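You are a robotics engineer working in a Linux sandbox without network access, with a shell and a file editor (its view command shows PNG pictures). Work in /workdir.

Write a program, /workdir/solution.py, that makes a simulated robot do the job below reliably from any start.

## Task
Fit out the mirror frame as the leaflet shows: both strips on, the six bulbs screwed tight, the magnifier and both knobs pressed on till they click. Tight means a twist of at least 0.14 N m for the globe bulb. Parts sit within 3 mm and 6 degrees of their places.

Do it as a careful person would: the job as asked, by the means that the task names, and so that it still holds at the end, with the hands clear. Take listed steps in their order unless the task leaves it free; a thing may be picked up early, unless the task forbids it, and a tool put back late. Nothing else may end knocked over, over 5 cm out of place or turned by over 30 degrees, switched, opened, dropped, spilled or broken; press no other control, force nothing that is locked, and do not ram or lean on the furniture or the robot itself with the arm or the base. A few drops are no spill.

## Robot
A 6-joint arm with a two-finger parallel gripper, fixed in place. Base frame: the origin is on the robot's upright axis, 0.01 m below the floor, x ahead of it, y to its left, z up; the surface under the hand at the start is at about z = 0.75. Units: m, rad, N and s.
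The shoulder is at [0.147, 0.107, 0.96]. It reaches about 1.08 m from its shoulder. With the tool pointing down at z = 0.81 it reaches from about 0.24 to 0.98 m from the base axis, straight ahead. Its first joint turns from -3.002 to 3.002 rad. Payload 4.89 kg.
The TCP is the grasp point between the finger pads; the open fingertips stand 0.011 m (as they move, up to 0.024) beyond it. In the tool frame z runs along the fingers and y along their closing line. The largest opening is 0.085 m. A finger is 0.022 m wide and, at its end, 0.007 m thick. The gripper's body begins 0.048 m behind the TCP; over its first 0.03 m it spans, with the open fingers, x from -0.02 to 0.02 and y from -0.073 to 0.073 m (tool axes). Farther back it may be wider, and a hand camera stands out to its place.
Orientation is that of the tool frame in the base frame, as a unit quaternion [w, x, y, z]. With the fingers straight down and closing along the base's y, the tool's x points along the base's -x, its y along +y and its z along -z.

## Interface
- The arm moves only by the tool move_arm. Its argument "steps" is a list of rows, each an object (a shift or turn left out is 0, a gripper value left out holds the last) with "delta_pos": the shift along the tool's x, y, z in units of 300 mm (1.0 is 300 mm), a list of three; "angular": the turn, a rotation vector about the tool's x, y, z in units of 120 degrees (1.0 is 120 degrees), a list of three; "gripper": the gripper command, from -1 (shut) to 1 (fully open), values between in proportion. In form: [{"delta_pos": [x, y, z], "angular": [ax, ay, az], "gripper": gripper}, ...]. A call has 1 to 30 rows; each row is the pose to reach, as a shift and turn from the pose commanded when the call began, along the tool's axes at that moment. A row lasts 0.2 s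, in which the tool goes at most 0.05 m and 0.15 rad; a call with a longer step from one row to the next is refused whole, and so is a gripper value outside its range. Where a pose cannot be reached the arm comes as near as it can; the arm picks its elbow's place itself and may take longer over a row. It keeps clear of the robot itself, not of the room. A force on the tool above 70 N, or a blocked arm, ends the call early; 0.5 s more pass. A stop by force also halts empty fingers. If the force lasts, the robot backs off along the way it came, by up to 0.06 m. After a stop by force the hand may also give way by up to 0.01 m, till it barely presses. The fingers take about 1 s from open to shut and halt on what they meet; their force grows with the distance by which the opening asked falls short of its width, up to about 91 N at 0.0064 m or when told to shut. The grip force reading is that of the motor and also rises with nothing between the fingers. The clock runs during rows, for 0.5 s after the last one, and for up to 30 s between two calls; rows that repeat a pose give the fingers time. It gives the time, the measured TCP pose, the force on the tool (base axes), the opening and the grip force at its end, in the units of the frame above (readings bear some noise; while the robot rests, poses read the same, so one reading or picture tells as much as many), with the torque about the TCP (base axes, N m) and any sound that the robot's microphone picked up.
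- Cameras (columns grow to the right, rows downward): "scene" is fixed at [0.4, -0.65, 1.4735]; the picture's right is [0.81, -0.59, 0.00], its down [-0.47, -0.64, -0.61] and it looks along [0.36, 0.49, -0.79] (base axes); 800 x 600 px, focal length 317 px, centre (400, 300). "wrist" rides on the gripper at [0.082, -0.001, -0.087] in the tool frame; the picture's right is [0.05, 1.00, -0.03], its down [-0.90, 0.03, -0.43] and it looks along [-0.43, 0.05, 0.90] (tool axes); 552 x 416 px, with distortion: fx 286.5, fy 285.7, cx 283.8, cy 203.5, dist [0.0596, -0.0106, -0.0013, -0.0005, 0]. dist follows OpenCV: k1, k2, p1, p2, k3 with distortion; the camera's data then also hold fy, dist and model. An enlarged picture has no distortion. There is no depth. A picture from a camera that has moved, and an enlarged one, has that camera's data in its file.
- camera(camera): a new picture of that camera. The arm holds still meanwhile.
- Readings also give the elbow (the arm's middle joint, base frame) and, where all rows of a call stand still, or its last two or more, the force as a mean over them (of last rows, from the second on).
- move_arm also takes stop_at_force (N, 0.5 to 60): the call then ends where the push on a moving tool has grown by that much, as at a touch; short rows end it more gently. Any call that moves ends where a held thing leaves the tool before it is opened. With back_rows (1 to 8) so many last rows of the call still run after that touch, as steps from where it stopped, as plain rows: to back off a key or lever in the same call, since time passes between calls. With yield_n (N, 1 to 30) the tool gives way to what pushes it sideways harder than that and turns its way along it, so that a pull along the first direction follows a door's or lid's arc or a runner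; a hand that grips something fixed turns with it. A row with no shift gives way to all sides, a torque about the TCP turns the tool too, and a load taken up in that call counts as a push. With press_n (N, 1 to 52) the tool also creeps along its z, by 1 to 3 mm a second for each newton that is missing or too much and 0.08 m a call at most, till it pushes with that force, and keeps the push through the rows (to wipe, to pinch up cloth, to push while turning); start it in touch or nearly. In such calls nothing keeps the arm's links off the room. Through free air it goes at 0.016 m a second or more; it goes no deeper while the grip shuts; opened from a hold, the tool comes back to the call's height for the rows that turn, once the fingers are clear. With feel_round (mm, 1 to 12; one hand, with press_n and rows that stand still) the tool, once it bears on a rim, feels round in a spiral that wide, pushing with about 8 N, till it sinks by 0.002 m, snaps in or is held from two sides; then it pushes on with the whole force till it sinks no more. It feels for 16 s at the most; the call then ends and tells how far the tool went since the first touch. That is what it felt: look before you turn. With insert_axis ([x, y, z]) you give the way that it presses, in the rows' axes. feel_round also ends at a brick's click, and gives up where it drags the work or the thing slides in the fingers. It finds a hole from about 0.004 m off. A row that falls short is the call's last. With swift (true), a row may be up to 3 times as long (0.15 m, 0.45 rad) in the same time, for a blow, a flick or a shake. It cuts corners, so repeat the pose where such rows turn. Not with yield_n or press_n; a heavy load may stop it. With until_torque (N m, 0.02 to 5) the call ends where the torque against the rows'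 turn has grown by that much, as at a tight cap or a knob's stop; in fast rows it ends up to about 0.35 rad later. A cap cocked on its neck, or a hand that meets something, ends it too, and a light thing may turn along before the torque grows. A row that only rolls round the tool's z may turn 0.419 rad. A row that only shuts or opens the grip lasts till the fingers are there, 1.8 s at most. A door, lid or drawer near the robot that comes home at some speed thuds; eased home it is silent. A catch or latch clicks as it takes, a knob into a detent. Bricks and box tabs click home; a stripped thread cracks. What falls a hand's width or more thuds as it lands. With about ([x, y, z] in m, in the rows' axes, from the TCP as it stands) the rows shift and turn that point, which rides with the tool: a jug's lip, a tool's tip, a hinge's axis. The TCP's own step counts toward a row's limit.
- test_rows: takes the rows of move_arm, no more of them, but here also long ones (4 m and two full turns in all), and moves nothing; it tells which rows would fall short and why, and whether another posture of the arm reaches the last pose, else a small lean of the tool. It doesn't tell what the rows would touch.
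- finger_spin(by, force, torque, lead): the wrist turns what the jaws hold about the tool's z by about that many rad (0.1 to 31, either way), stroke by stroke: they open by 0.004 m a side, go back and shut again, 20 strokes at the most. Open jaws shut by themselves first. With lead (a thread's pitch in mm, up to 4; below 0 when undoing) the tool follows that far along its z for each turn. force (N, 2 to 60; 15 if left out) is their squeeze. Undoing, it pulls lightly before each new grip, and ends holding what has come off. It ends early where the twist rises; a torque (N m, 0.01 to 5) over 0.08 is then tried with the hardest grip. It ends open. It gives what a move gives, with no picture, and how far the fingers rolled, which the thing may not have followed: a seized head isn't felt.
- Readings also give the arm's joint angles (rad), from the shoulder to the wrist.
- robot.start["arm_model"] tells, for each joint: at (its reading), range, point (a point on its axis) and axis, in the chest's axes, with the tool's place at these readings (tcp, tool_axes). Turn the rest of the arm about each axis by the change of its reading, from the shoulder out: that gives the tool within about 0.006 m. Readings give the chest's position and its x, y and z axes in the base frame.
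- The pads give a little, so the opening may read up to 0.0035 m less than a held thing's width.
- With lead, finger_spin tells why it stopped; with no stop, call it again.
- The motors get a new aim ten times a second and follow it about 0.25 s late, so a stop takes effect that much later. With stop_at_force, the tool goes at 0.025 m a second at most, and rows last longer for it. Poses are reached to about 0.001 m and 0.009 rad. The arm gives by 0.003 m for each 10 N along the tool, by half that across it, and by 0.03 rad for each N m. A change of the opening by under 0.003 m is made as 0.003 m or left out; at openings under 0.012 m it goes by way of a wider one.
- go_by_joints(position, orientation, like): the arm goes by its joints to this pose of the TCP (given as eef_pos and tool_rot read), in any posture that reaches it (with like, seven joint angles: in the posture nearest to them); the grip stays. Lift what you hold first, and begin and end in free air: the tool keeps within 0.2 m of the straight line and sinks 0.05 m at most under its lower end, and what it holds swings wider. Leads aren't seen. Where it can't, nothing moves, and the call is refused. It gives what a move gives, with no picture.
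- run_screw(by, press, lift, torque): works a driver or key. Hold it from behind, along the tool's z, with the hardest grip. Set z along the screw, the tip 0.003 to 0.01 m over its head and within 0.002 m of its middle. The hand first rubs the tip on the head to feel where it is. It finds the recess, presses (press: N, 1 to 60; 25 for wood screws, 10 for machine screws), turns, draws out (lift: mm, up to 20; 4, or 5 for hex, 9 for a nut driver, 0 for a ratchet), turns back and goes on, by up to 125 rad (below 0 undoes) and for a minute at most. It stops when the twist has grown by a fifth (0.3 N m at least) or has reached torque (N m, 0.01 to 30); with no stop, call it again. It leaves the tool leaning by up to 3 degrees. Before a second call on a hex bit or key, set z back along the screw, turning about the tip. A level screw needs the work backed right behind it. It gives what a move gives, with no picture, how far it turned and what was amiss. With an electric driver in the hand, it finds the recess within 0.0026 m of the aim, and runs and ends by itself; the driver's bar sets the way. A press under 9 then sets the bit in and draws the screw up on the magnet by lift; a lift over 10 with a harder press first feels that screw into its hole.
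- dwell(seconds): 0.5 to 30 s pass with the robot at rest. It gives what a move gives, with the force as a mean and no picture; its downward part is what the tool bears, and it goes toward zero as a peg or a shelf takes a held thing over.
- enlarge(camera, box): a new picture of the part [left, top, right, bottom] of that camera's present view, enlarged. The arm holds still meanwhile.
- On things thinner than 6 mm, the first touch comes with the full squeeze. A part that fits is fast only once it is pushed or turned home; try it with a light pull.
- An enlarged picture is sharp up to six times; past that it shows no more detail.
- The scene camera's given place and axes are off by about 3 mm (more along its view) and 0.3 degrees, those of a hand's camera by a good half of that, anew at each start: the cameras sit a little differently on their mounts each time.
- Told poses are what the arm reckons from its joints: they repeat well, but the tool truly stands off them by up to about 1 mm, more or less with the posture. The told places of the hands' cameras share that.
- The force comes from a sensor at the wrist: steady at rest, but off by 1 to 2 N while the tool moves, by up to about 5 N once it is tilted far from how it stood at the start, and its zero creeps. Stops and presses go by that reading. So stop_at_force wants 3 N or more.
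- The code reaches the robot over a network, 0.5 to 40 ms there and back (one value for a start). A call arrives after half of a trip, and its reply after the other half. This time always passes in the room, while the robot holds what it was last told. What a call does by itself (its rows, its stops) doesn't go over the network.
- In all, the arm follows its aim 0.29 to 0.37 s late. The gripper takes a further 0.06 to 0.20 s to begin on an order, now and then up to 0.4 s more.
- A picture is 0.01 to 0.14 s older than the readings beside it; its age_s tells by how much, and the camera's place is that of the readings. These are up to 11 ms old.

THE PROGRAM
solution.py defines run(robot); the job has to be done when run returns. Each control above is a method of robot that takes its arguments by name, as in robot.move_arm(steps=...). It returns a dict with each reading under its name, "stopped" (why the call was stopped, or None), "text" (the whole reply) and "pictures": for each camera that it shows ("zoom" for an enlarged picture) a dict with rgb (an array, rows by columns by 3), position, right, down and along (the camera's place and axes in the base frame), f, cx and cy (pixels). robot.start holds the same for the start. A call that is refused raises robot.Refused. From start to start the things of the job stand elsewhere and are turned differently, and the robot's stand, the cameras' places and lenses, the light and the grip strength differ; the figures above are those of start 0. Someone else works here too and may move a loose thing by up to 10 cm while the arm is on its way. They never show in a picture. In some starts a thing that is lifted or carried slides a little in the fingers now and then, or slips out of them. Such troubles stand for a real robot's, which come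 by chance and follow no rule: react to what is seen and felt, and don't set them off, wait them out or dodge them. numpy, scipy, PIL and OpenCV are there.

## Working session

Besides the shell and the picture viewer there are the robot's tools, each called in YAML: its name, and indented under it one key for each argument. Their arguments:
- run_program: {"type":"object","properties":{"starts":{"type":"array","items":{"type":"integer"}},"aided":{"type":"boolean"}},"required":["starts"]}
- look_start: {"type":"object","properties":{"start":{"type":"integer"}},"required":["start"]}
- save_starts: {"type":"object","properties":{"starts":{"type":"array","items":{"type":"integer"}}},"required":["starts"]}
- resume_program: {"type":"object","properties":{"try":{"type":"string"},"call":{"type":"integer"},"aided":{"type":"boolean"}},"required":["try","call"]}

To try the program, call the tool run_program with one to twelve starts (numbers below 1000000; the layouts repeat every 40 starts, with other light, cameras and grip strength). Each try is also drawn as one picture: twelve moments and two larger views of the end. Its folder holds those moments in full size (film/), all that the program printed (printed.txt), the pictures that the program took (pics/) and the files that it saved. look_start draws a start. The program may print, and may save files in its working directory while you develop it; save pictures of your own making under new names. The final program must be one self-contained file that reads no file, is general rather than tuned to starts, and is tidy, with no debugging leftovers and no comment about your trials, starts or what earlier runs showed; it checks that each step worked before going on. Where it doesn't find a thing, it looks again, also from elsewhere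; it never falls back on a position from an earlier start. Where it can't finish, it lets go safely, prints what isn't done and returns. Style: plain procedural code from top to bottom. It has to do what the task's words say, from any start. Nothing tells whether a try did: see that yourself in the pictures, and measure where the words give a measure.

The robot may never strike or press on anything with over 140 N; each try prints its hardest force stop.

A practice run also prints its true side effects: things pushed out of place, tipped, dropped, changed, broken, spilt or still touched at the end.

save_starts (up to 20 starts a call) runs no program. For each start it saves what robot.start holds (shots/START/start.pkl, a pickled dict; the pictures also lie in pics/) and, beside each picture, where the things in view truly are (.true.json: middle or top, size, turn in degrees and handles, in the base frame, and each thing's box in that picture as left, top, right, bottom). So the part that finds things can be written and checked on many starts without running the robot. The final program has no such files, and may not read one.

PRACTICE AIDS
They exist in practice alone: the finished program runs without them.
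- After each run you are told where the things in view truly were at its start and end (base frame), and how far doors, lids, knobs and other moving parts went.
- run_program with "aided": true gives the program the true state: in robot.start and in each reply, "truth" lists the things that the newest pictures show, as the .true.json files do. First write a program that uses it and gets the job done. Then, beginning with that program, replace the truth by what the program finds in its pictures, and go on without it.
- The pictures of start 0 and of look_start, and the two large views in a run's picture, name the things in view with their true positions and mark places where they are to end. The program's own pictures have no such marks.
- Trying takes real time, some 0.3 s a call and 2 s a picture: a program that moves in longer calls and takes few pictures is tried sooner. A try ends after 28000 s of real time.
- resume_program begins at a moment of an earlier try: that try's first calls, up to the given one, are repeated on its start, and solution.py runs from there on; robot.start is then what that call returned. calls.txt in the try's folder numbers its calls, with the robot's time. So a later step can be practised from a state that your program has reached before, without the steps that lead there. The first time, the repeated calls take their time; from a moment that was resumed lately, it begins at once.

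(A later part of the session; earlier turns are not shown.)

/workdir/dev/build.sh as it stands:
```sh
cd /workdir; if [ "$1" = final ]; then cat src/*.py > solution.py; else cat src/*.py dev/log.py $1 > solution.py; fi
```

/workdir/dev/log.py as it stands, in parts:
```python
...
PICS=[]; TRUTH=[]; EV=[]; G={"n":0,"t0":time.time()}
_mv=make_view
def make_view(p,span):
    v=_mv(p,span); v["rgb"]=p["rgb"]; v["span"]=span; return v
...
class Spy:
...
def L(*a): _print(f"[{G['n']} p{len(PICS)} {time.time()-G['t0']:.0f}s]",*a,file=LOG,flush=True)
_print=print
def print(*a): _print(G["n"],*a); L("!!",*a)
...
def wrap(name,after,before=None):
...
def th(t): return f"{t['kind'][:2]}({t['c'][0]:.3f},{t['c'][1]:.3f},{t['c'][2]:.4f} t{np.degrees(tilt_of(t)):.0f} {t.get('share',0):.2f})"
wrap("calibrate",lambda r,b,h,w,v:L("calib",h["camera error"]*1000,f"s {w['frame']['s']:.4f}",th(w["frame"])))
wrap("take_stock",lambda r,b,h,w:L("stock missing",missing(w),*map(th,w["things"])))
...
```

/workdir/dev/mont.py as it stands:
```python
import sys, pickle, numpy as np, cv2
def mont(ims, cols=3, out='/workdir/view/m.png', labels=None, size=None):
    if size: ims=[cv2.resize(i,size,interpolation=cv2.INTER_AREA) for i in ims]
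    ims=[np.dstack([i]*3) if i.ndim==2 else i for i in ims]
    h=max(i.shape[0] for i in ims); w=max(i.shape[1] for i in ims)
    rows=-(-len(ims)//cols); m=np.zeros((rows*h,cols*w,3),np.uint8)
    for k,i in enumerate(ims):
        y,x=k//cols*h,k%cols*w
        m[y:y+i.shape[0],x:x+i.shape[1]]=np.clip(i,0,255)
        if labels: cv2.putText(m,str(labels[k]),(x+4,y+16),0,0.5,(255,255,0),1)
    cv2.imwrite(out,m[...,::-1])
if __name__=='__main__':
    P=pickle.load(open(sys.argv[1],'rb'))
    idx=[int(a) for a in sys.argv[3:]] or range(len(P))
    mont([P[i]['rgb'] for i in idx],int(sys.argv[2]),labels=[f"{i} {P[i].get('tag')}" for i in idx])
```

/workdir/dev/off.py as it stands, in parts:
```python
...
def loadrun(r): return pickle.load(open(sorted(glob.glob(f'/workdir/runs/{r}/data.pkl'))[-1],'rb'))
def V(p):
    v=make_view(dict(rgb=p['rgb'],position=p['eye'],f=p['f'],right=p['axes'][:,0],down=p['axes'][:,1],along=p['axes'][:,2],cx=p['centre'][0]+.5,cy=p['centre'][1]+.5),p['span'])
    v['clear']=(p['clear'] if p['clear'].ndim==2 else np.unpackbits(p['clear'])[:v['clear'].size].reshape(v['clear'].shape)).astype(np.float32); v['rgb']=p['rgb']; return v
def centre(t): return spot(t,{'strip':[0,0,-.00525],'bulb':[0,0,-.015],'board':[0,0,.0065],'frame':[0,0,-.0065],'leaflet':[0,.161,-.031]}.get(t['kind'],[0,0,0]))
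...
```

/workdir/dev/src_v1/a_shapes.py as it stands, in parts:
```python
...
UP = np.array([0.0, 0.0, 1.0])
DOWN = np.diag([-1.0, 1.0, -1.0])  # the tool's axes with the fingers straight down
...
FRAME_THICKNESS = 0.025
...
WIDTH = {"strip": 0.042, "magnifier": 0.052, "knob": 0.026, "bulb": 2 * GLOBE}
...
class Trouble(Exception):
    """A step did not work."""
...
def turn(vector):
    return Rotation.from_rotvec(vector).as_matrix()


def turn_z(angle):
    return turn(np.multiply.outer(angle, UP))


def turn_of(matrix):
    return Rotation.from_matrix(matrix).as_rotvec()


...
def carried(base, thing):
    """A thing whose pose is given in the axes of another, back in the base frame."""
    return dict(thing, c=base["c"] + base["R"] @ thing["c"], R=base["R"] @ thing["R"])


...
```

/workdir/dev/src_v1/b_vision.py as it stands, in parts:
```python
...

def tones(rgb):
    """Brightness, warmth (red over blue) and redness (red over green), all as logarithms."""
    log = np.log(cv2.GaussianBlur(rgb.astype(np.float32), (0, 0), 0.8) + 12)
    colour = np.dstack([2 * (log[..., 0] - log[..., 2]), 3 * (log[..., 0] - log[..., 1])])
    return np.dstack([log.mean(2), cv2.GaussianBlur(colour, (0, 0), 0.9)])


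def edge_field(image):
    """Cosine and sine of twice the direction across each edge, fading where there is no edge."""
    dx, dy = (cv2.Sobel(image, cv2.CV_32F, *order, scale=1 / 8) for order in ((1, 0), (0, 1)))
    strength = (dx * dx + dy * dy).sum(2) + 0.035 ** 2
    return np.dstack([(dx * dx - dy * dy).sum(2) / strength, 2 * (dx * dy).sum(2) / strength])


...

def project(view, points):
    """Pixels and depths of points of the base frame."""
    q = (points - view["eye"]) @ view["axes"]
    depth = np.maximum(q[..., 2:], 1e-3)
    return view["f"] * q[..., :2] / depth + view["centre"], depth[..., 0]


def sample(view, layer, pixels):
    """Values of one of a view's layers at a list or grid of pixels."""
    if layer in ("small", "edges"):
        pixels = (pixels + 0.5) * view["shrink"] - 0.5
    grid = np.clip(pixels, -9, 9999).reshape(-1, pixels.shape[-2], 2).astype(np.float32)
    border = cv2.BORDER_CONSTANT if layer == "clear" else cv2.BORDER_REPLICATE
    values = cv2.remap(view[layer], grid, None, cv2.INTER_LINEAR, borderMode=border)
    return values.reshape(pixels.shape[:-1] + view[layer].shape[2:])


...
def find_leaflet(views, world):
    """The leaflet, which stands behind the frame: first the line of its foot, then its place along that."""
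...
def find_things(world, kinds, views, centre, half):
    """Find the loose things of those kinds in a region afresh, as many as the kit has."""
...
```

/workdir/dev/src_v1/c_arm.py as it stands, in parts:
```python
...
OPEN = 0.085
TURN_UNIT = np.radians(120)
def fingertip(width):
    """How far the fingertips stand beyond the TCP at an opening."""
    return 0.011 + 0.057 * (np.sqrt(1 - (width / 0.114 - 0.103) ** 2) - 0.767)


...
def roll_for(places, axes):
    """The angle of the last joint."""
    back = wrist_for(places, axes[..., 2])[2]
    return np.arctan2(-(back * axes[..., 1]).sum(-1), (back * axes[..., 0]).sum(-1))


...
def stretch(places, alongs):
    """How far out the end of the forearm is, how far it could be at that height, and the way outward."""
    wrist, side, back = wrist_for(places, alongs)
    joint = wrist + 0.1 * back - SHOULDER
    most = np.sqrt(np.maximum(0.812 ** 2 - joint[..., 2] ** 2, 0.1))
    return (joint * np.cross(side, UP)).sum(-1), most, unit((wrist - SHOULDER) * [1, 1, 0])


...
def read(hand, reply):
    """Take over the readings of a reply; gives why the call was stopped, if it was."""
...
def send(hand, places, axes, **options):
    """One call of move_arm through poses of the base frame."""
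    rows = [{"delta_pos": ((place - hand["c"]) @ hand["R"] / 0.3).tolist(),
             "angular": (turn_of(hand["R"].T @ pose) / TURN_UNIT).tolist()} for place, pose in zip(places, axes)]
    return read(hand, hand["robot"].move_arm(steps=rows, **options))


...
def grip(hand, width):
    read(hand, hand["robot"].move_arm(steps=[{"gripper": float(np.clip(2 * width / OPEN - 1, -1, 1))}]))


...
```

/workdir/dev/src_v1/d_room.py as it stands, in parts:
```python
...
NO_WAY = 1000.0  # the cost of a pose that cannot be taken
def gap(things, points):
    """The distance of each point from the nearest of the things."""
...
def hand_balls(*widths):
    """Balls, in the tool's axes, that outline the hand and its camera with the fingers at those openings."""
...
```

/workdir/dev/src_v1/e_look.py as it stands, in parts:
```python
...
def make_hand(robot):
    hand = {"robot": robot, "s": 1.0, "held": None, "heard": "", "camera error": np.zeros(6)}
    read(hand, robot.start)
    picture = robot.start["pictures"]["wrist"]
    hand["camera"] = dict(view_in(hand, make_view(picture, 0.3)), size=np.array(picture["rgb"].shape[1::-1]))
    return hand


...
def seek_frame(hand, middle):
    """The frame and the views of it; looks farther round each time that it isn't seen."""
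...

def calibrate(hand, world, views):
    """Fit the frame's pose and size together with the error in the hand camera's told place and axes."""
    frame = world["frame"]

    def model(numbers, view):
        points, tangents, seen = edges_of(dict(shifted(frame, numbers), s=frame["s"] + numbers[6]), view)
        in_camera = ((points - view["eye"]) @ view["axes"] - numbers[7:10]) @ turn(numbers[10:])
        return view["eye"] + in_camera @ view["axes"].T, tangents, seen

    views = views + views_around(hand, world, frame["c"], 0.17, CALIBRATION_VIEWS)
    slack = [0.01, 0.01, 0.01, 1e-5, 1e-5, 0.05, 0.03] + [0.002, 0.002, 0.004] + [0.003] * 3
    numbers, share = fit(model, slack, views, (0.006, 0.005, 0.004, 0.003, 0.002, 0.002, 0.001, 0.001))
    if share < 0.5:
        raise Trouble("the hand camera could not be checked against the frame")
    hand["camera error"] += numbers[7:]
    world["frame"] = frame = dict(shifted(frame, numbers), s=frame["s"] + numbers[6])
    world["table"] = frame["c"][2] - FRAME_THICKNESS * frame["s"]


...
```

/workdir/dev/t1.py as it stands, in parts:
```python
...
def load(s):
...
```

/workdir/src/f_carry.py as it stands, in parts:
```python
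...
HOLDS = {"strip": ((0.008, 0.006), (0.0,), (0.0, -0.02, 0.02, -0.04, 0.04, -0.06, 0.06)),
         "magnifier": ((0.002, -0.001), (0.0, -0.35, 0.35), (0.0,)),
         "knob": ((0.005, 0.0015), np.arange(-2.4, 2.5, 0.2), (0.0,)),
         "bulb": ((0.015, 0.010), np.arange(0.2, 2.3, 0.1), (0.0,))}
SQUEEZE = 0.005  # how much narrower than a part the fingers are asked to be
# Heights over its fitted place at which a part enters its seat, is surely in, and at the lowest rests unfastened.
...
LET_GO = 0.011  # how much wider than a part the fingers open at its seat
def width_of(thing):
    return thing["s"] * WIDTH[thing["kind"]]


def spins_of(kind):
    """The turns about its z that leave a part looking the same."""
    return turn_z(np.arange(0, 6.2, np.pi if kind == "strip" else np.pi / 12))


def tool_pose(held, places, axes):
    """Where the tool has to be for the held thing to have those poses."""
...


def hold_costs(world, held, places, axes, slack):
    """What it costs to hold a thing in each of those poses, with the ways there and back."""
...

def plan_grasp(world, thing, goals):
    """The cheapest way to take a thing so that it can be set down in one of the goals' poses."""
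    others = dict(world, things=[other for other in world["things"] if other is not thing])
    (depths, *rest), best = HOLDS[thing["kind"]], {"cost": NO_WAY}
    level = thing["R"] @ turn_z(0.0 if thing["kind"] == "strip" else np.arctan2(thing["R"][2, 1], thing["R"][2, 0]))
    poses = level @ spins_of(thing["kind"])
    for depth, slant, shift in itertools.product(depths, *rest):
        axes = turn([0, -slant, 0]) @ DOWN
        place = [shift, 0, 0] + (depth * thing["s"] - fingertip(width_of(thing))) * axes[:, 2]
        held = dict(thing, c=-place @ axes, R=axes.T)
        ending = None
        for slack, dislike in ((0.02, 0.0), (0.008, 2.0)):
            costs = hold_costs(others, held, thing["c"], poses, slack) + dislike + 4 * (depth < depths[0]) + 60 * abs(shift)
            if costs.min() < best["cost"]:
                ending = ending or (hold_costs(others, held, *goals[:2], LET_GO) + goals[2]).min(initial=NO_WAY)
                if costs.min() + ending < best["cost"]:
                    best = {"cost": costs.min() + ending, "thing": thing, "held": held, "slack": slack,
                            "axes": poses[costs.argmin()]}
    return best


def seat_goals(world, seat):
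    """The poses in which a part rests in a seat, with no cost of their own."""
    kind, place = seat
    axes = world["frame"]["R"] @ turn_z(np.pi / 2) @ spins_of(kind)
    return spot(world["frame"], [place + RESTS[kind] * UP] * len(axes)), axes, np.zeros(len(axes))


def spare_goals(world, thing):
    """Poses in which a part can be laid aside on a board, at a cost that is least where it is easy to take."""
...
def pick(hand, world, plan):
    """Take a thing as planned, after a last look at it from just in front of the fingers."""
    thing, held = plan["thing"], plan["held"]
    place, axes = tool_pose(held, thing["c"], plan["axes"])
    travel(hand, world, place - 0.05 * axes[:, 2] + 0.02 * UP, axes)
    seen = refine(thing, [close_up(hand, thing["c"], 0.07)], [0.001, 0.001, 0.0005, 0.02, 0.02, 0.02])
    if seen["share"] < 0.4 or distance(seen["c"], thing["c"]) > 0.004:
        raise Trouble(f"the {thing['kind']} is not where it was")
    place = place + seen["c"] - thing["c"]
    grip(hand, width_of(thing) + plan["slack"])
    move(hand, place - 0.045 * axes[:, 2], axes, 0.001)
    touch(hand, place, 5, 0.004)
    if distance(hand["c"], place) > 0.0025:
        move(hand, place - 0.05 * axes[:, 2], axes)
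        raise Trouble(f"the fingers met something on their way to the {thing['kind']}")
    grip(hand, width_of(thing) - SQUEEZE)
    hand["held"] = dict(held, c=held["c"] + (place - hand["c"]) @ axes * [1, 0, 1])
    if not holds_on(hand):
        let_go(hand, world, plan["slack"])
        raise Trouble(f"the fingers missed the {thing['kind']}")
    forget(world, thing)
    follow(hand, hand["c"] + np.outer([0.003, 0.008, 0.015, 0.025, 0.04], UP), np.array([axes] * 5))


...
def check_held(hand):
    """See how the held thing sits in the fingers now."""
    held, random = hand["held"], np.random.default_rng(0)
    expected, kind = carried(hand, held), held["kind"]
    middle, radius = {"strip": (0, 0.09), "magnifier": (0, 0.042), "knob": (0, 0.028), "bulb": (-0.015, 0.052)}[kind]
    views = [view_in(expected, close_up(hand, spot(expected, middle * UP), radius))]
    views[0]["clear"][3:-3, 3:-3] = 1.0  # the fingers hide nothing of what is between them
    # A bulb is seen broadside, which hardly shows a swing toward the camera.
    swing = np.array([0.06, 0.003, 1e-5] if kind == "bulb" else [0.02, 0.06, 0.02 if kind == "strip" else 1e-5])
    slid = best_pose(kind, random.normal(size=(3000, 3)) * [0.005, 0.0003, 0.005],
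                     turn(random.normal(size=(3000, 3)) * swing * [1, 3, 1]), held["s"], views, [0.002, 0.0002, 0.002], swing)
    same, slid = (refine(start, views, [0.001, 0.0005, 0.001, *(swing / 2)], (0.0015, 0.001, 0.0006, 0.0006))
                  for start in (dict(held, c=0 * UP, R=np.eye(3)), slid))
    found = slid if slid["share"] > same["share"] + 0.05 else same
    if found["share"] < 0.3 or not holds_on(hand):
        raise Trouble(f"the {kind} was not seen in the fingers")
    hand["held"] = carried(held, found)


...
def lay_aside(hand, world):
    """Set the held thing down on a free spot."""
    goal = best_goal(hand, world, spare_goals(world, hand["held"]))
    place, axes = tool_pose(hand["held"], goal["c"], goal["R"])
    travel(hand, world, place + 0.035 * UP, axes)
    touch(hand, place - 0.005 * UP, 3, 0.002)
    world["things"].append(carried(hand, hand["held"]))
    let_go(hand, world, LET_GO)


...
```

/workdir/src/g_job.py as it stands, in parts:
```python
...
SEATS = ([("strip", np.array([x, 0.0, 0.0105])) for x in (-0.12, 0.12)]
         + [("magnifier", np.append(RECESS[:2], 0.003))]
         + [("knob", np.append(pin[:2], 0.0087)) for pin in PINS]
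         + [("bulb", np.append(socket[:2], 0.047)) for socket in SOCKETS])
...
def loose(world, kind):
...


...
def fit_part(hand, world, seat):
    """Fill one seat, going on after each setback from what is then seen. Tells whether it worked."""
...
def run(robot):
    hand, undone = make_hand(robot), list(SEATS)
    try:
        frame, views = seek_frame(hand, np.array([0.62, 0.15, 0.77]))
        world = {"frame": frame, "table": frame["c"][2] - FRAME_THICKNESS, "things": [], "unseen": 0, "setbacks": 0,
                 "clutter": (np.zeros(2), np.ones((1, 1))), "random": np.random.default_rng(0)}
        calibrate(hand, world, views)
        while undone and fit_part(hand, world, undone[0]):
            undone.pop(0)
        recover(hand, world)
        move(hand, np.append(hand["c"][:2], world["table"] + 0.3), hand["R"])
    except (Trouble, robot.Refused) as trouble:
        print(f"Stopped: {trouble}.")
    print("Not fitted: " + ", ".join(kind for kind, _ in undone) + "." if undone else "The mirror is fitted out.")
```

View /workdir/view/m.png

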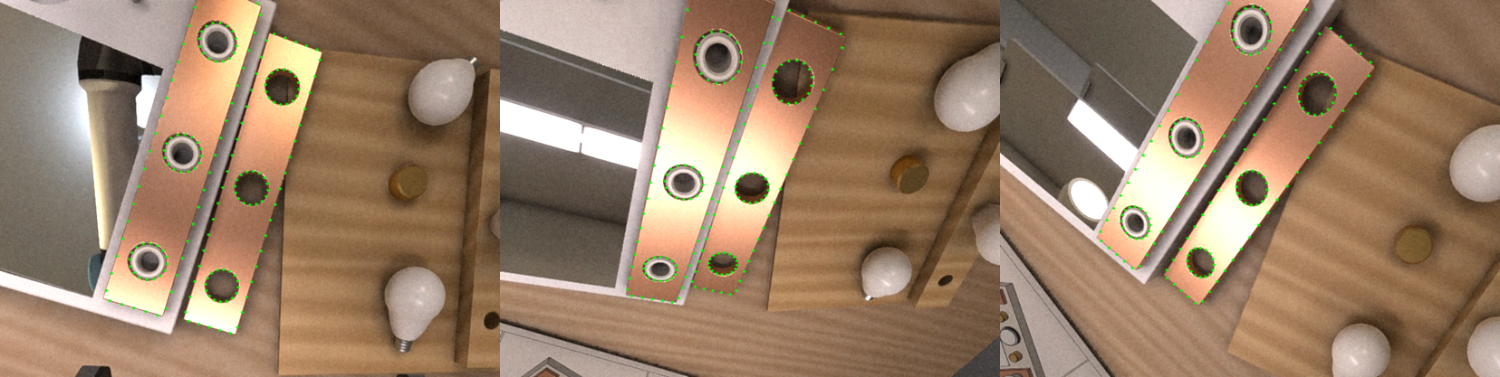

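```bash
cd /workdir && export OMP_NUM_THREADS=1 OPENBLAS_NUM_THREADS=1; for s in 3 4 5 10; do echo "== $s"; grep -B1 "== fitted bulb" runs/016_start$s/log.txt | grep stroke | awk '{printf "%s %s grip %s n%d: ", $5,$6,$10,NF-14; for(i=NF-9;i<=NF;i++) printf "%s ",$i; print ""}'; grep "inspect" runs/016_start$s/log.txt | grep -v "d \[0. 0. 0.\]" | sed -E 's/.*frame d (\[[^]]*\] [-0-9.]+).*/\1/' | tr '\n' ' '; echo; done; cat > dev/m1.py <<'E'
exec(open('dev/off.py').read())
import resource
rss=lambda:resource.getrusage(resource.RUSAGE_SELF).ru_maxrss//1000
d=loadrun('016_start9'); print('loaded',rss())
e=[e for e in d['ev'] if e[0]=='take_stock'][0]; w=e[4]
views=[V(p) for p in d['pics'][24:66]]; print('views',rss()); t=time.time()
for kinds in (WIDTH,['board']): find_things(w,kinds,views,w['frame']['c']-[.03,0,0],(.34,.62)); print(rss(),time.time()-t)
w['things'].append(find_leaflet(views,w)); print(rss(),time.time()-t,len(w['things']))
E
python3 dev/m1.py; python3 - <<'E'
exec(open('dev/off.py').read())
d=loadrun('016_start4')
e=[e for e in d['ev'] if e[0]=='pick' and e[2]==720][0]; w=e[4]; plan=e[5][0]
place,axes=tool_pose(plan['held'],plan['thing']['c'],plan['axes'])
b=hand_balls(width_of(plan['held'])+.02); P=place+[.0074,.0051,.0106]+b[:,:3]@axes.T
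for t in w['things']+[w['frame']]:
    g=gap([t],P)-b[:,3]
    if g.min()<.04: print(t['kind'],t['c'],'fitted' in t,g.min(),b[g.argmin()])
print(place,axes[:,2],roll_for(place,axes),stretch(place,axes[:,2])[0])
E
```

```text
== 3
left 2.07 grip 28.9 n33: 16 16 15 16 16 16 17 16 21 48 
left 1.27 grip 21.0 n24: 15 15 16 15 15 17 15 16 15 36 
left 1.65 grip 21.3 n35: 18 18 18 18 17 19 17 18 29 50 
left 1.07 grip 24.4 n32: 16 17 16 15 15 17 13 16 15 33 
left 1.46 grip 33.3 n31: 17 17 17 17 18 17 16 15 16 60 
left 2.12 grip 33.2 n32: 19 18 18 19 19 20 20 21 20 57 
[ 0.  -0.4 -0.2] -1.7 [ 0.2  0.  -0.2] -0.1 [-0.  0.  0.] 0.4 [-0.1 -0.1  0.1] -0.4 [ 0.7  0.1 -0. ] -0.9 [-0.2 -0.2  0.1] 0.5 [-0.1 -0.4 -0.2] -4.7 [-0.7  0.1 -0.1] -3.6 [-0.8  0.6 -0.1] -3.4 [-0.7 -0.9  0.1] -0.3 [ 0.2 -0.3  0. ] -0.7 
== 4
left 0.99 grip 21.2 n66: 19 19 19 16 18 18 19 18 18 47 
left 1.10 grip 21.2 n57: 20 19 20 19 20 20 20 19 21 31 
left 2.06 grip 21.2 n53: 19 20 20 20 19 20 19 18 19 36 
left 1.57 grip 16.9 n62: 20 20 21 20 20 19 19 18 22 51 
left 1.64 grip 16.4 n61: 18 18 18 18 18 17 18 18 25 66 
left 0.80 grip 16.3 n60: 19 18 18 19 18 19 19 17 21 46 
[ 0.1 -0.2 -0.3] -0.1 [-0.3  0.3 -0.1] 0.3 [ 0.2 -0.3  0.2] -0.5 [ 0.2  0.  -0. ] 0.6 [ 0.2  0.1 -0.2] -0.7 [-0.5 -0.2 -0.2] 1.5 [-0.6 -0.4 -0.1] 1.2 [-0.1  0.4 -0. ] 3.5 [-0.7  0.7  0.1] -0.3 [ 0.4 -0.1  0.1] -1.1 [-0.2  0.   0. ] 0.3 [ 0.   0.9 -0.1] -1.2 
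== 5
left 1.77 grip 21.9 n49: 13 14 14 14 13 11 12 12 13 44 
left 2.26 grip 15.7 n51: 14 14 12 13 12 12 12 12 11 33 
left 2.24 grip 17.1 n52: 12 14 13 12 13 11 11 11 28 52 
left 1.60 grip 16.5 n56: 12 13 12 12 12 14 14 13 12 37 
left 2.16 grip 16.5 n55: 11 12 12 14 13 13 13 14 24 36 
left 1.33 grip 22.0 n57: 14 14 14 13 15 14 15 12 12 47 
[ 0.1 -0.1 -0. ] -1.1 [-0.  -0.1  0.2] 1.4 [-0.4  0.2  0. ] -0.6 [ 0.3  0.2 -0. ] 0.4 [-0.4 -0.2  0.2] -0.8 [ 0.3  0.4 -0. ] -1.0 [-0.  -0.1 -0.2] -0.3 [-0.4  0.1 -0.1] -0.2 [ 0.1 -0.3  0.2] 2.2 [-0.2  0.1  0. ] -0.3 [0.4 0.3 0. ] 0.0 
== 10
left 0.03 grip 19.9 n62: 20 21 20 20 20 20 20 20 19 38 
left 2.61 grip 21.2 n50: 17 16 16 16 16 16 16 16 28 57 
left 2.16 grip 36.1 n55: 21 20 20 21 21 22 21 21 21 69 
left 1.26 grip 36.7 n63: 16 16 15 16 15 15 15 16 19 56 
left 2.00 grip 20.8 n57: 21 22 22 21 22 22 22 22 20 45 
left 0.85 grip 35.6 n64: 15 14 14 14 15 14 14 15 15 42 
[ 0.1  0.2 -0.1] 0.0 [-0.2 -0.2 -0. ] 0.8 [ 0.2 -0.   0.2] 0.2 [0.  0.  0.1] 0.4 [-0.   0.1 -0.1] -0.8 [-0.8  1.3 -0. ] 1.6 [ 0.1 -0.2  0. ] -2.4 [-1.   1.6 -0. ] 10.6 [-0.4  0.7  0.1] 1.6 [ 0.   0.8 -0.1] -3.0 [-0.3  1.4 -0.1] -1.0 
loaded 175
views 548
713 50.72554421424866
713 57.179102659225464
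713 57.93260192871094 14
board [0.53  0.397 0.737] False 0.002078308665957385 [-0.01   0.041  0.016  0.001]
bulb [0.466 0.421 0.763] False 0.009219924653338787 [ 0.    -0.035  0.016  0.001]
[0.469 0.422 0.767] [-0.575 -0.313 -0.756] 0.04267950303592082 0.6528965121106507
```

```bash
cd /workdir && export OMP_NUM_THREADS=1 OPENBLAS_NUM_THREADS=1
cat > dev/sub.py <<'E'
def sub(f,a,b):
    import glob
    f=f if '/' in f else glob.glob(f'/workdir/src/{f}_*.py')[0]
    s=open(f).read(); assert s.count(a)==1,(f,a,s.count(a)); open(f,'w').write(s.replace(a,b))
def swap(f,start,end,new):
    import glob
    f=f if '/' in f else glob.glob(f'/workdir/src/{f}_*.py')[0]
    s=open(f).read(); a=s.index(start); b=s.index(end,a) if end else len(s); open(f,'w').write(s[:a]+new+s[b:])
E
python3 - <<'E'
exec(open('dev/sub.py').read())
swap('b','def make_view(','def project(','''def packed(layer):
    return np.round(layer * GRAIN).astype(np.int16)


def make_view(picture, span):
    """Prepare an undistorted picture of things about span away."""
    image, shrink = tones(picture["rgb"]), min(1.0, span / picture["f"] / 0.0008)
    small = cv2.resize(image, None, fx=shrink, fy=shrink, interpolation=cv2.INTER_AREA)
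    return {"eye": np.array(picture["position"], float), "f": picture["f"], "shrink": shrink,
            "axes": np.array([picture["right"], picture["down"], picture["along"]], float).T,
            "centre": np.array([picture["cx"], picture["cy"]]) - 0.5,
            "image": packed(image), "small": packed(small), "usual": np.median(small[::4, ::4], axis=(0, 1)),
            "edges": packed(cv2.GaussianBlur(edge_field(small), (0, 0), 1.0)),
            "clear": packed(np.pad(np.ones(np.subtract(image.shape[:2], 6)), 3))}


''')
sub('b','''    return values.reshape(pixels.shape[:-1] + view[layer].shape[2:])''','''    return values.reshape(pixels.shape[:-1] + view[layer].shape[2:]) / np.float32(GRAIN)''')
sub('b','''def tones(rgb):''','''GRAIN = 2048  # the layers of a view are kept as whole numbers, this many to the unit


def tones(rgb):''')
sub('f','''[3:-3, 3:-3] = 1.0 ''','''[3:-3, 3:-3] = GRAIN ''')
sub('dev/off.py','''.astype(np.float32); v['rgb']''','''.astype(np.int16)*GRAIN; v['rgb']''')
sub('e','''def calibrate(hand, world, views):
    """Fit the frame's pose and size together with the error in the hand camera's told place and axes."""
    frame = world["frame"]
''','''def calibrate(hand, world):
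    """Find the frame, and fit its pose and size together with the error in the hand camera's told pose."""
    frame, views = seek_frame(hand, np.array([0.62, 0.15, 0.77]))
    world.update(frame=frame, table=frame["c"][2] - FRAME_THICKNESS)
''')
swap('g','''    try:
        frame, views = seek_frame''','''        while undone''','''    world = {"things": [], "unseen": 0, "setbacks": 0, "clutter": (np.zeros(2), np.ones((1, 1))),
             "random": np.random.default_rng(0)}
    try:
        calibrate(hand, world)
''')
sub('dev/log.py','lambda r,b,h,w,v:L("calib"','lambda r,b,h,w:L("calib"')
sub('f','''    return thing["s"] * WIDTH[thing["kind"]]''','''    return thing["s"] * thing.get("width", WIDTH[thing["kind"]])''')
sub('f','''SQUEEZE = 0.005 ''','''WEB = 0.054  # the width of a strip between two of its holes
SQUEEZE = 0.005 ''')
swap('f','def plan_grasp(','def seat_goals(','''def holds_of(thing):
    """The ways to hold a thing, as its poses in the tool's axes, each with a cost."""
    depths, slants, shifts = HOLDS[thing["kind"]]
    for depth, slant, shift in itertools.product(depths, slants, shifts):
        axes = turn([0, -slant, 0]) @ DOWN
        place = (fingertip(width_of(thing)) - depth * thing["s"]) * UP - shift * axes[0]
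        yield dict(thing, c=place, R=axes.T), 4 * (depth < depths[0]) + 60 * abs(shift)
    if thing["kind"] == "strip":  # where its sides are blocked, a corner of each finger goes into a hole
        for side, shift in itertools.product((-1, 1), (-0.039, 0.039)):
            axes = turn_z(np.pi / 2) @ turn([0, -side * 0.7, 0]) @ DOWN
            corner = np.array([side * 0.011, 0.0, fingertip(thing["s"] * WEB)])
            yield dict(thing, c=corner - [shift * thing["s"], 0.0, -0.0045] @ axes, R=axes.T, width=WEB), 20.0


def plan_grasp(world, thing, goals):
    """The cheapest way to take a thing so that it can be set down in one of the goals' poses."""
    others = dict(world, things=[other for other in world["things"] if other is not thing])
    spin = 0.0 if thing["kind"] == "strip" else np.arctan2(thing["R"][2, 1], thing["R"][2, 0])
    poses, best = thing["R"] @ turn_z(spin) @ spins_of(thing["kind"]), {"cost": NO_WAY}
    for held, cost in holds_of(thing):
        ending = None
        for slack, dislike in ((0.02, 0.0), (0.008, 2.0)):
            costs = hold_costs(others, held, thing["c"], poses, slack) + dislike + cost
            if costs.min() < best["cost"]:
                ending = ending or (hold_costs(others, held, *goals[:2], LET_GO) + goals[2]).min(initial=NO_WAY)
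                if costs.min() + ending < best["cost"]:
                    best = {"cost": costs.min() + ending, "thing": thing, "held": held, "slack": slack,
                            "axes": poses[costs.argmin()]}
    return best


''')
sub('f','''    grip(hand, width_of(thing) + plan["slack"])''','''    grip(hand, width_of(held) + plan["slack"])''')
sub('f','''    grip(hand, width_of(thing) - SQUEEZE)''','''    grip(hand, width_of(held) - SQUEEZE)''')
sub('f','''    world["things"].append(carried(hand, hand["held"]))
''','''    world["things"].append(dict(carried(hand, hand["held"]), width=WIDTH[hand["held"]["kind"]]))
''')
E
grep -n '"pixel"' src/*.py; python3 dev/m1.py
cat > dev/res.py <<'E'


# ======== dev: resume from a logged event
def run(robot):
    robot=Spy(robot); d=pickle.load(open(f"/workdir/runs/{RES[0]}/data.pkl","rb")); e=[e for e in d["ev"] if e[2]==RES[1]][0]
    st=pickle.load(open(f"/workdir/shots/{RES[0].split('start')[1]}/start.pkl","rb")); del d
    class S: start=st
    hand=make_hand(S); hand.update(e[3],robot=robot); world=e[4]
    try: BODY(hand,world)
    except Exception: print(traceback.format_exc()[-500:])
    for p in PICS: p["clear"]=np.packbits(p["clear"])
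    pickle.dump(dict(pics=PICS,truth=TRUTH,ev=EV),open("data.pkl","wb"))
E
python3 - <<'E'
exec(open('dev/off.py').read())
d=loadrun('016_start9'); print([(e[0],e[2]) for e in d['ev'] if 140<e[2]<170])
w=d['ev'][-1][4]; w['setbacks']=0; t=loose(w,'strip')[0]; t0=time.time()
print(plan_grasp(w,t,seat_goals(w,SEATS[1]))['cost']); g=spare_goals(w,t); print(g[2]); p=plan_grasp(w,t,g); print(p['cost'],p['held'],p['slack'],time.time()-t0)
E
ls shots
```

```text
loaded 175
views 383
540 54.32228064537048
540 61.1728892326355
540 61.91104555130005 14
[('insert', 141), ('check_held', 142), ('refit_frame', 144), ('inspect', 150), ('refit_frame', 157), ('fit_part', 157), ('inspect', 157), ('inspect', 165)]
1000.0
[ 4.  4.  6.  6.  6.  8.  8. 10. 10. 10. 12. 12.  2.  2.  2.  2.  2.  2.  2.  2.  2.  4.  4.  4. 20. 20. 20. 20. 20. 20. 20. 20. 20. 20. 20. 20.]
23.747888433195826 {'kind': 'strip', 'c': array([-0.008, -0.041,  0.016]), 'R': array([[-0.   , -0.765,  0.644],
       [-1.   ,  0.   ,  0.   ],
       [-0.   , -0.644, -0.765]]), 's': np.float64(1.0429409531017468), 'score': np.float64(0.8179448417246639), 'share': np.float64(0.8688513027277414), 'tint': 0.0, 'merit': np.float64(0.3188513027277413), 'width': 0.054} 0.02 0.4597611427307129
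0
1
10
11
12
13
14
15
16
17
18
19
2
3
4
5
7
8
9
```

```bash
cd /workdir && cat dev/res.py > dev/x2.py && cat >> dev/x2.py <<'E'
RES=("016_start9",157)
def snap(hand):
    r=hand["robot"].enlarge(camera="wrist",box=[0,0,552,416]); G["k"]=G.get("k",0)+1
    cv2.imwrite(f"w{G['k']}.png",r["pictures"]["zoom"]["rgb"][...,::-1])
    L([(q["centre"],q["tilt"]) for q in r["truth"] if "strip" in q["name"]])
wrap("pick",lambda r,b,h,*a:snap(h))
def BODY(hand,world):
    print(fit_part(hand,world,SEATS[1]))
E
sh dev/build.sh dev/x2.py
```

```text
(no output)
```

resume_program:
  try: "016_start9"
  call: 157
  aided: true

```text
start 9: the program ran to its end; ended at 245 s after 29 calls; force stops 0; side effects: none; picture: runs/017_start9/film.png
truly, at the start (base frame, m): mirror frame middle [0.638, 0.216, 0.752], turned -89.0 degrees; socket strip middle [0.638, 0.462, 0.745], turned 108.0 degrees; socket strip middle [0.556, 0.001, 0.745], turned 79.0 degrees; globe bulb middle [0.505, 0.52, 0.757], turned -170.0 degrees; globe bulb middle [0.593, 0.606, 0.781], turned -95.0 degrees; globe bulb middle [0.689, 0.556, 0.758], turned -65.0 degrees; dimmer knob middle [0.587, 0.519, 0.748], turned 6.0 degrees; globe bulb middle [0.505, -0.099, 0.764], turned 90.0 degrees; globe bulb middle [0.563, -0.144, 0.781], turned 157.0 degrees; globe bulb middle [0.646, -0.147, 0.781], turned -79.0 degrees; dimmer knob middle [0.746, -0.127, 0.742], turned -110.0 degrees; magnifier middle [0.599, -0.087, 0.748], turned 160.0 degrees; bulb board middle [0.616, 0.534, 0.746], turned -72.0 degrees
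truly, at the end (base frame, m): mirror frame middle [0.638, 0.216, 0.752], turned -89.0 degrees; socket strip middle [0.637, 0.397, 0.743], turned 92.0 degrees; socket strip middle [0.64, 0.091, 0.766], turned 91.0 degrees; globe bulb middle [0.504, 0.52, 0.758], turned -171.0 degrees; globe bulb middle [0.593, 0.606, 0.781], turned -95.0 degrees; globe bulb middle [0.689, 0.556, 0.758], turned -65.0 degrees; dimmer knob middle [0.587, 0.519, 0.748], turned 6.0 degrees; globe bulb middle [0.505, -0.099, 0.764], turned 90.0 degrees; globe bulb middle [0.563, -0.144, 0.781], turned 157.0 degrees; globe bulb middle [0.646, -0.147, 0.781], turned -79.0 degrees; dimmer knob middle [0.746, -0.127, 0.742], turned -110.0 degrees; magnifier middle [0.599, -0.087, 0.748], turned 160.0 degrees; soap dispenser middle [0.849, -0.05, 0.816], turned 100.0 degrees; mirror leaflet middle [0.955, 0.243, 0.866], turned -108.0 degrees; bulb board middle [0.565, -0.069, 0.746], turned -92.0 degrees; micellar water bottle middle [0.863, -0.205, 0.801], turned -146.0 degrees
29 True
```

```bash
cd /workdir && cut -c1-200 runs/017_start9/log.txt
```

```text
[7 p3 109s] inspect missing 0 frame d [-0.3 -0.1 -0.2] -0.1 0.92 st(0.636,0.341,0.7704 t1 0.78)[-0.8 -0.  -0.8]
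[7 p3 109s] pick st(0.636,0.341,0.7704 t1 0.78) cost 4.2 slack 0.02 lean 1 slant -0 [ 0.   0.  15.7]
[12 p4 113s]   touch left [ 0.   0.1 -0.1] F [0.1, -0.5, 0.5] 
[14 p4 119s]   picked w 0.2 F 38.3
[15 p4 119s] [([0.637, 0.397, 0.743], 4), ([0.636, 0.341, 0.806], 1)]
[17 p5 123s]   held d [-0.3  0.5 -0.8] [ 0.1 -0.   0. ] 0.82
[18 p6 123s]   frame d [0.1 0.5 0.1] -0.1 0.78
[20 p6 130s]   touch left [ 0.2 -0.1  1.4] F [0.2, 0.1, 2.8] 
[22 p6 132s]   inserted lean 0
[29 p9 138s] inspect missing 0 frame d [ 0.3  0.1 -0. ] -0.2 0.92 st(0.640,0.091,0.7706 t0 0.74)[ 0.6  0.  -0.3]
[29 p9 138s] == fitted strip True
[29 p9 138s] !! True
```

```bash
cd /workdir && sed -i 's/if e\[2\]==RES\[1\]\]\[0\]/if e[2]==RES[1]][-1]/' dev/res.py dev/x2.py && sh dev/build.sh dev/x2.py
```

```text
(no output)
```

resume_program:
  try: "016_start9"
  call: 157
  aided: true

```text
start 9: the program ran to its end; ended at 295 s after 52 calls; force stops 0; side effects: none; picture: runs/018_start9/film.png
truly, at the start (base frame, m): mirror frame middle [0.638, 0.216, 0.752], turned -89.0 degrees; socket strip middle [0.638, 0.462, 0.745], turned 108.0 degrees; socket strip middle [0.556, 0.001, 0.745], turned 79.0 degrees; globe bulb middle [0.505, 0.52, 0.757], turned -170.0 degrees; globe bulb middle [0.593, 0.606, 0.781], turned -95.0 degrees; globe bulb middle [0.689, 0.556, 0.758], turned -65.0 degrees; dimmer knob middle [0.587, 0.519, 0.748], turned 6.0 degrees; globe bulb middle [0.505, -0.099, 0.764], turned 90.0 degrees; globe bulb middle [0.563, -0.144, 0.781], turned 157.0 degrees; globe bulb middle [0.646, -0.147, 0.781], turned -79.0 degrees; dimmer knob middle [0.746, -0.127, 0.742], turned -110.0 degrees; magnifier middle [0.599, -0.087, 0.748], turned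 160.0 degrees; bulb board middle [0.616, 0.534, 0.746], turned -72.0 degrees
truly, at the end (base frame, m): mirror frame middle [0.638, 0.216, 0.752], turned -89.0 degrees; socket strip middle [0.639, 0.091, 0.766], turned 91.0 degrees; socket strip middle [0.636, 0.34, 0.766], turned 91.0 degrees; globe bulb middle [0.504, 0.52, 0.758], turned -171.0 degrees; globe bulb middle [0.593, 0.606, 0.781], turned -95.0 degrees; globe bulb middle [0.689, 0.556, 0.758], turned -65.0 degrees; dimmer knob middle [0.587, 0.519, 0.748], turned 6.0 degrees; globe bulb middle [0.505, -0.099, 0.764], turned 90.0 degrees; globe bulb middle [0.563, -0.144, 0.781], turned 157.0 degrees; globe bulb middle [0.646, -0.147, 0.781], turned -79.0 degrees; dimmer knob middle [0.746, -0.127, 0.742], turned -110.0 degrees; magnifier middle [0.599, -0.087, 0.748], turned 160.0 degrees; soap dispenser middle [0.849, -0.05, 0.816], turned 100.0 degrees; mirror leaflet middle [0.955, 0.243, 0.866], turned -108.0 degrees; bulb board middle [0.565, -0.069, 0.746], turned -92.0 degrees; micellar water bottle middle [0.863, -0.205, 0.801], turned -146.0 degrees
19 laid aside st(0.634,-0.002,0.7503 t0 0.87)
52 True
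```

```bash
cd /workdir && cut -c1-200 runs/018_start9/log.txt | head -50
```

```text
[7 p3 10s] inspect missing 0 frame d [0. 0. 0.] 0.0 0.92 st(0.637,0.397,0.7478 t4 0.87)[-0.1  0.  -0.5]
[7 p3 11s] pick st(0.637,0.397,0.7478 t4 0.87) cost 23.8 slack 0.02 lean 36 slant -40 [ -8.1 -40.7  16.3]
[12 p4 17s]   touch left [-0.1  0.4  0.1] F [-0.1, 0.4, 1.2] 
[14 p4 21s]   picked w -1.2 F 23.8
[15 p4 21s] [([0.637, 0.398, 0.782], 5), ([0.636, 0.34, 0.766], 0)]
[17 p4 30s]   touch left [0.2 0.4 3.8] F [0.0, 0.0, 1.4] STOP
[19 p4 31s] !! laid aside st(0.634,-0.002,0.7503 t0 0.87)
[27 p7 44s] inspect missing 0 frame d [0. 0. 0.] 0.0 0.92 st(0.634,-0.001,0.7501 t0 0.89)[-0.1  0.7 -0.2]
[27 p7 44s] pick st(0.634,-0.001,0.7501 t0 0.89) cost 3.8 slack 0.02 lean 0 slant -0 [ 0.   0.  13.6]
[33 p8 50s]   touch left [ 0.3 -0.3  0.2] F [0.8, -0.1, 0.4] 
[35 p8 55s]   picked w 0.2 F 37.9
[36 p8 55s] [([0.634, -0.002, 0.784], 1), ([0.636, 0.34, 0.766], 0)]
[38 p9 57s]   held d [-0.4  0.1  0.1] [ 0.  -0.1 -0.1] 0.82
[39 p10 58s]   frame d [-0.1  0.2  0.1] -0.4 0.78
[43 p10 66s]   touch left [-0.3  0.   0.9] F [0.2, -0.4, 0.0] 
[45 p10 69s]   inserted lean 0
[52 p13 75s] inspect missing 0 frame d [-0.2  0.3 -0. ] 0.0 0.92 st(0.639,0.091,0.7707 t1 0.79)[-1.   0.4 -0.4]
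[52 p13 75s] == fitted strip True
[52 p13 75s] !! True
```

```bash
cd /workdir
cat > dev/drop.py <<'E'


# ======== dev: let each part go somewhere on its way, and skip the screwing
RND=np.random.default_rng(); DROPS={"strip":3,"magnifier":2,"knob":3,"bulb":3}
_follow=follow; _insert=insert
def insert(hand,world,seat):
    G["drop"]=DROPS[seat[0]]>0 and world["setbacks"]<(2 if seat[0]!="bulb" else 1); return _insert(hand,world,seat)
def follow(hand,places,axes):
    if G.get("drop") and hand["held"]:
        G["drop"]=0; DROPS[hand["held"]["kind"]]-=1; w=width_of(hand["held"])
        k=int(RND.integers(0,len(places)))
        if k>15: send(hand,places[:k-8],axes[:k-8]); places,axes,k=places[k-8:],axes[k-8:],8
        rows=[{"delta_pos":((p-hand["c"])@hand["R"]/0.3).tolist(),"angular":(turn_of(hand["R"].T@a)/TURN_UNIT).tolist()} for p,a in zip(places[:k+2],axes[:k+2])]
        rows[max(k-1,0)]["gripper"]=min(2*(w+.02)/OPEN-1,1)
        read(hand,hand["robot"].move_arm(steps=rows)); grip(hand,w+.02); L("DROP",hand["held"]["kind"],hand["c"]*1000)
        _follow(hand,hand["c"]+np.outer([.02,.04],UP),np.array([hand["R"]]*2)); grip(hand,w-SQUEEZE)
        raise Trouble("x")
    _follow(hand,places,axes)
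def screw_in(*a): pass
def print(*a):
    L("!!",*a)
    if "fitted" in a[0] or "Error" in a[0]: _print(*a)
E
sh dev/build.sh dev/drop.py
```

```text
(no output)
```

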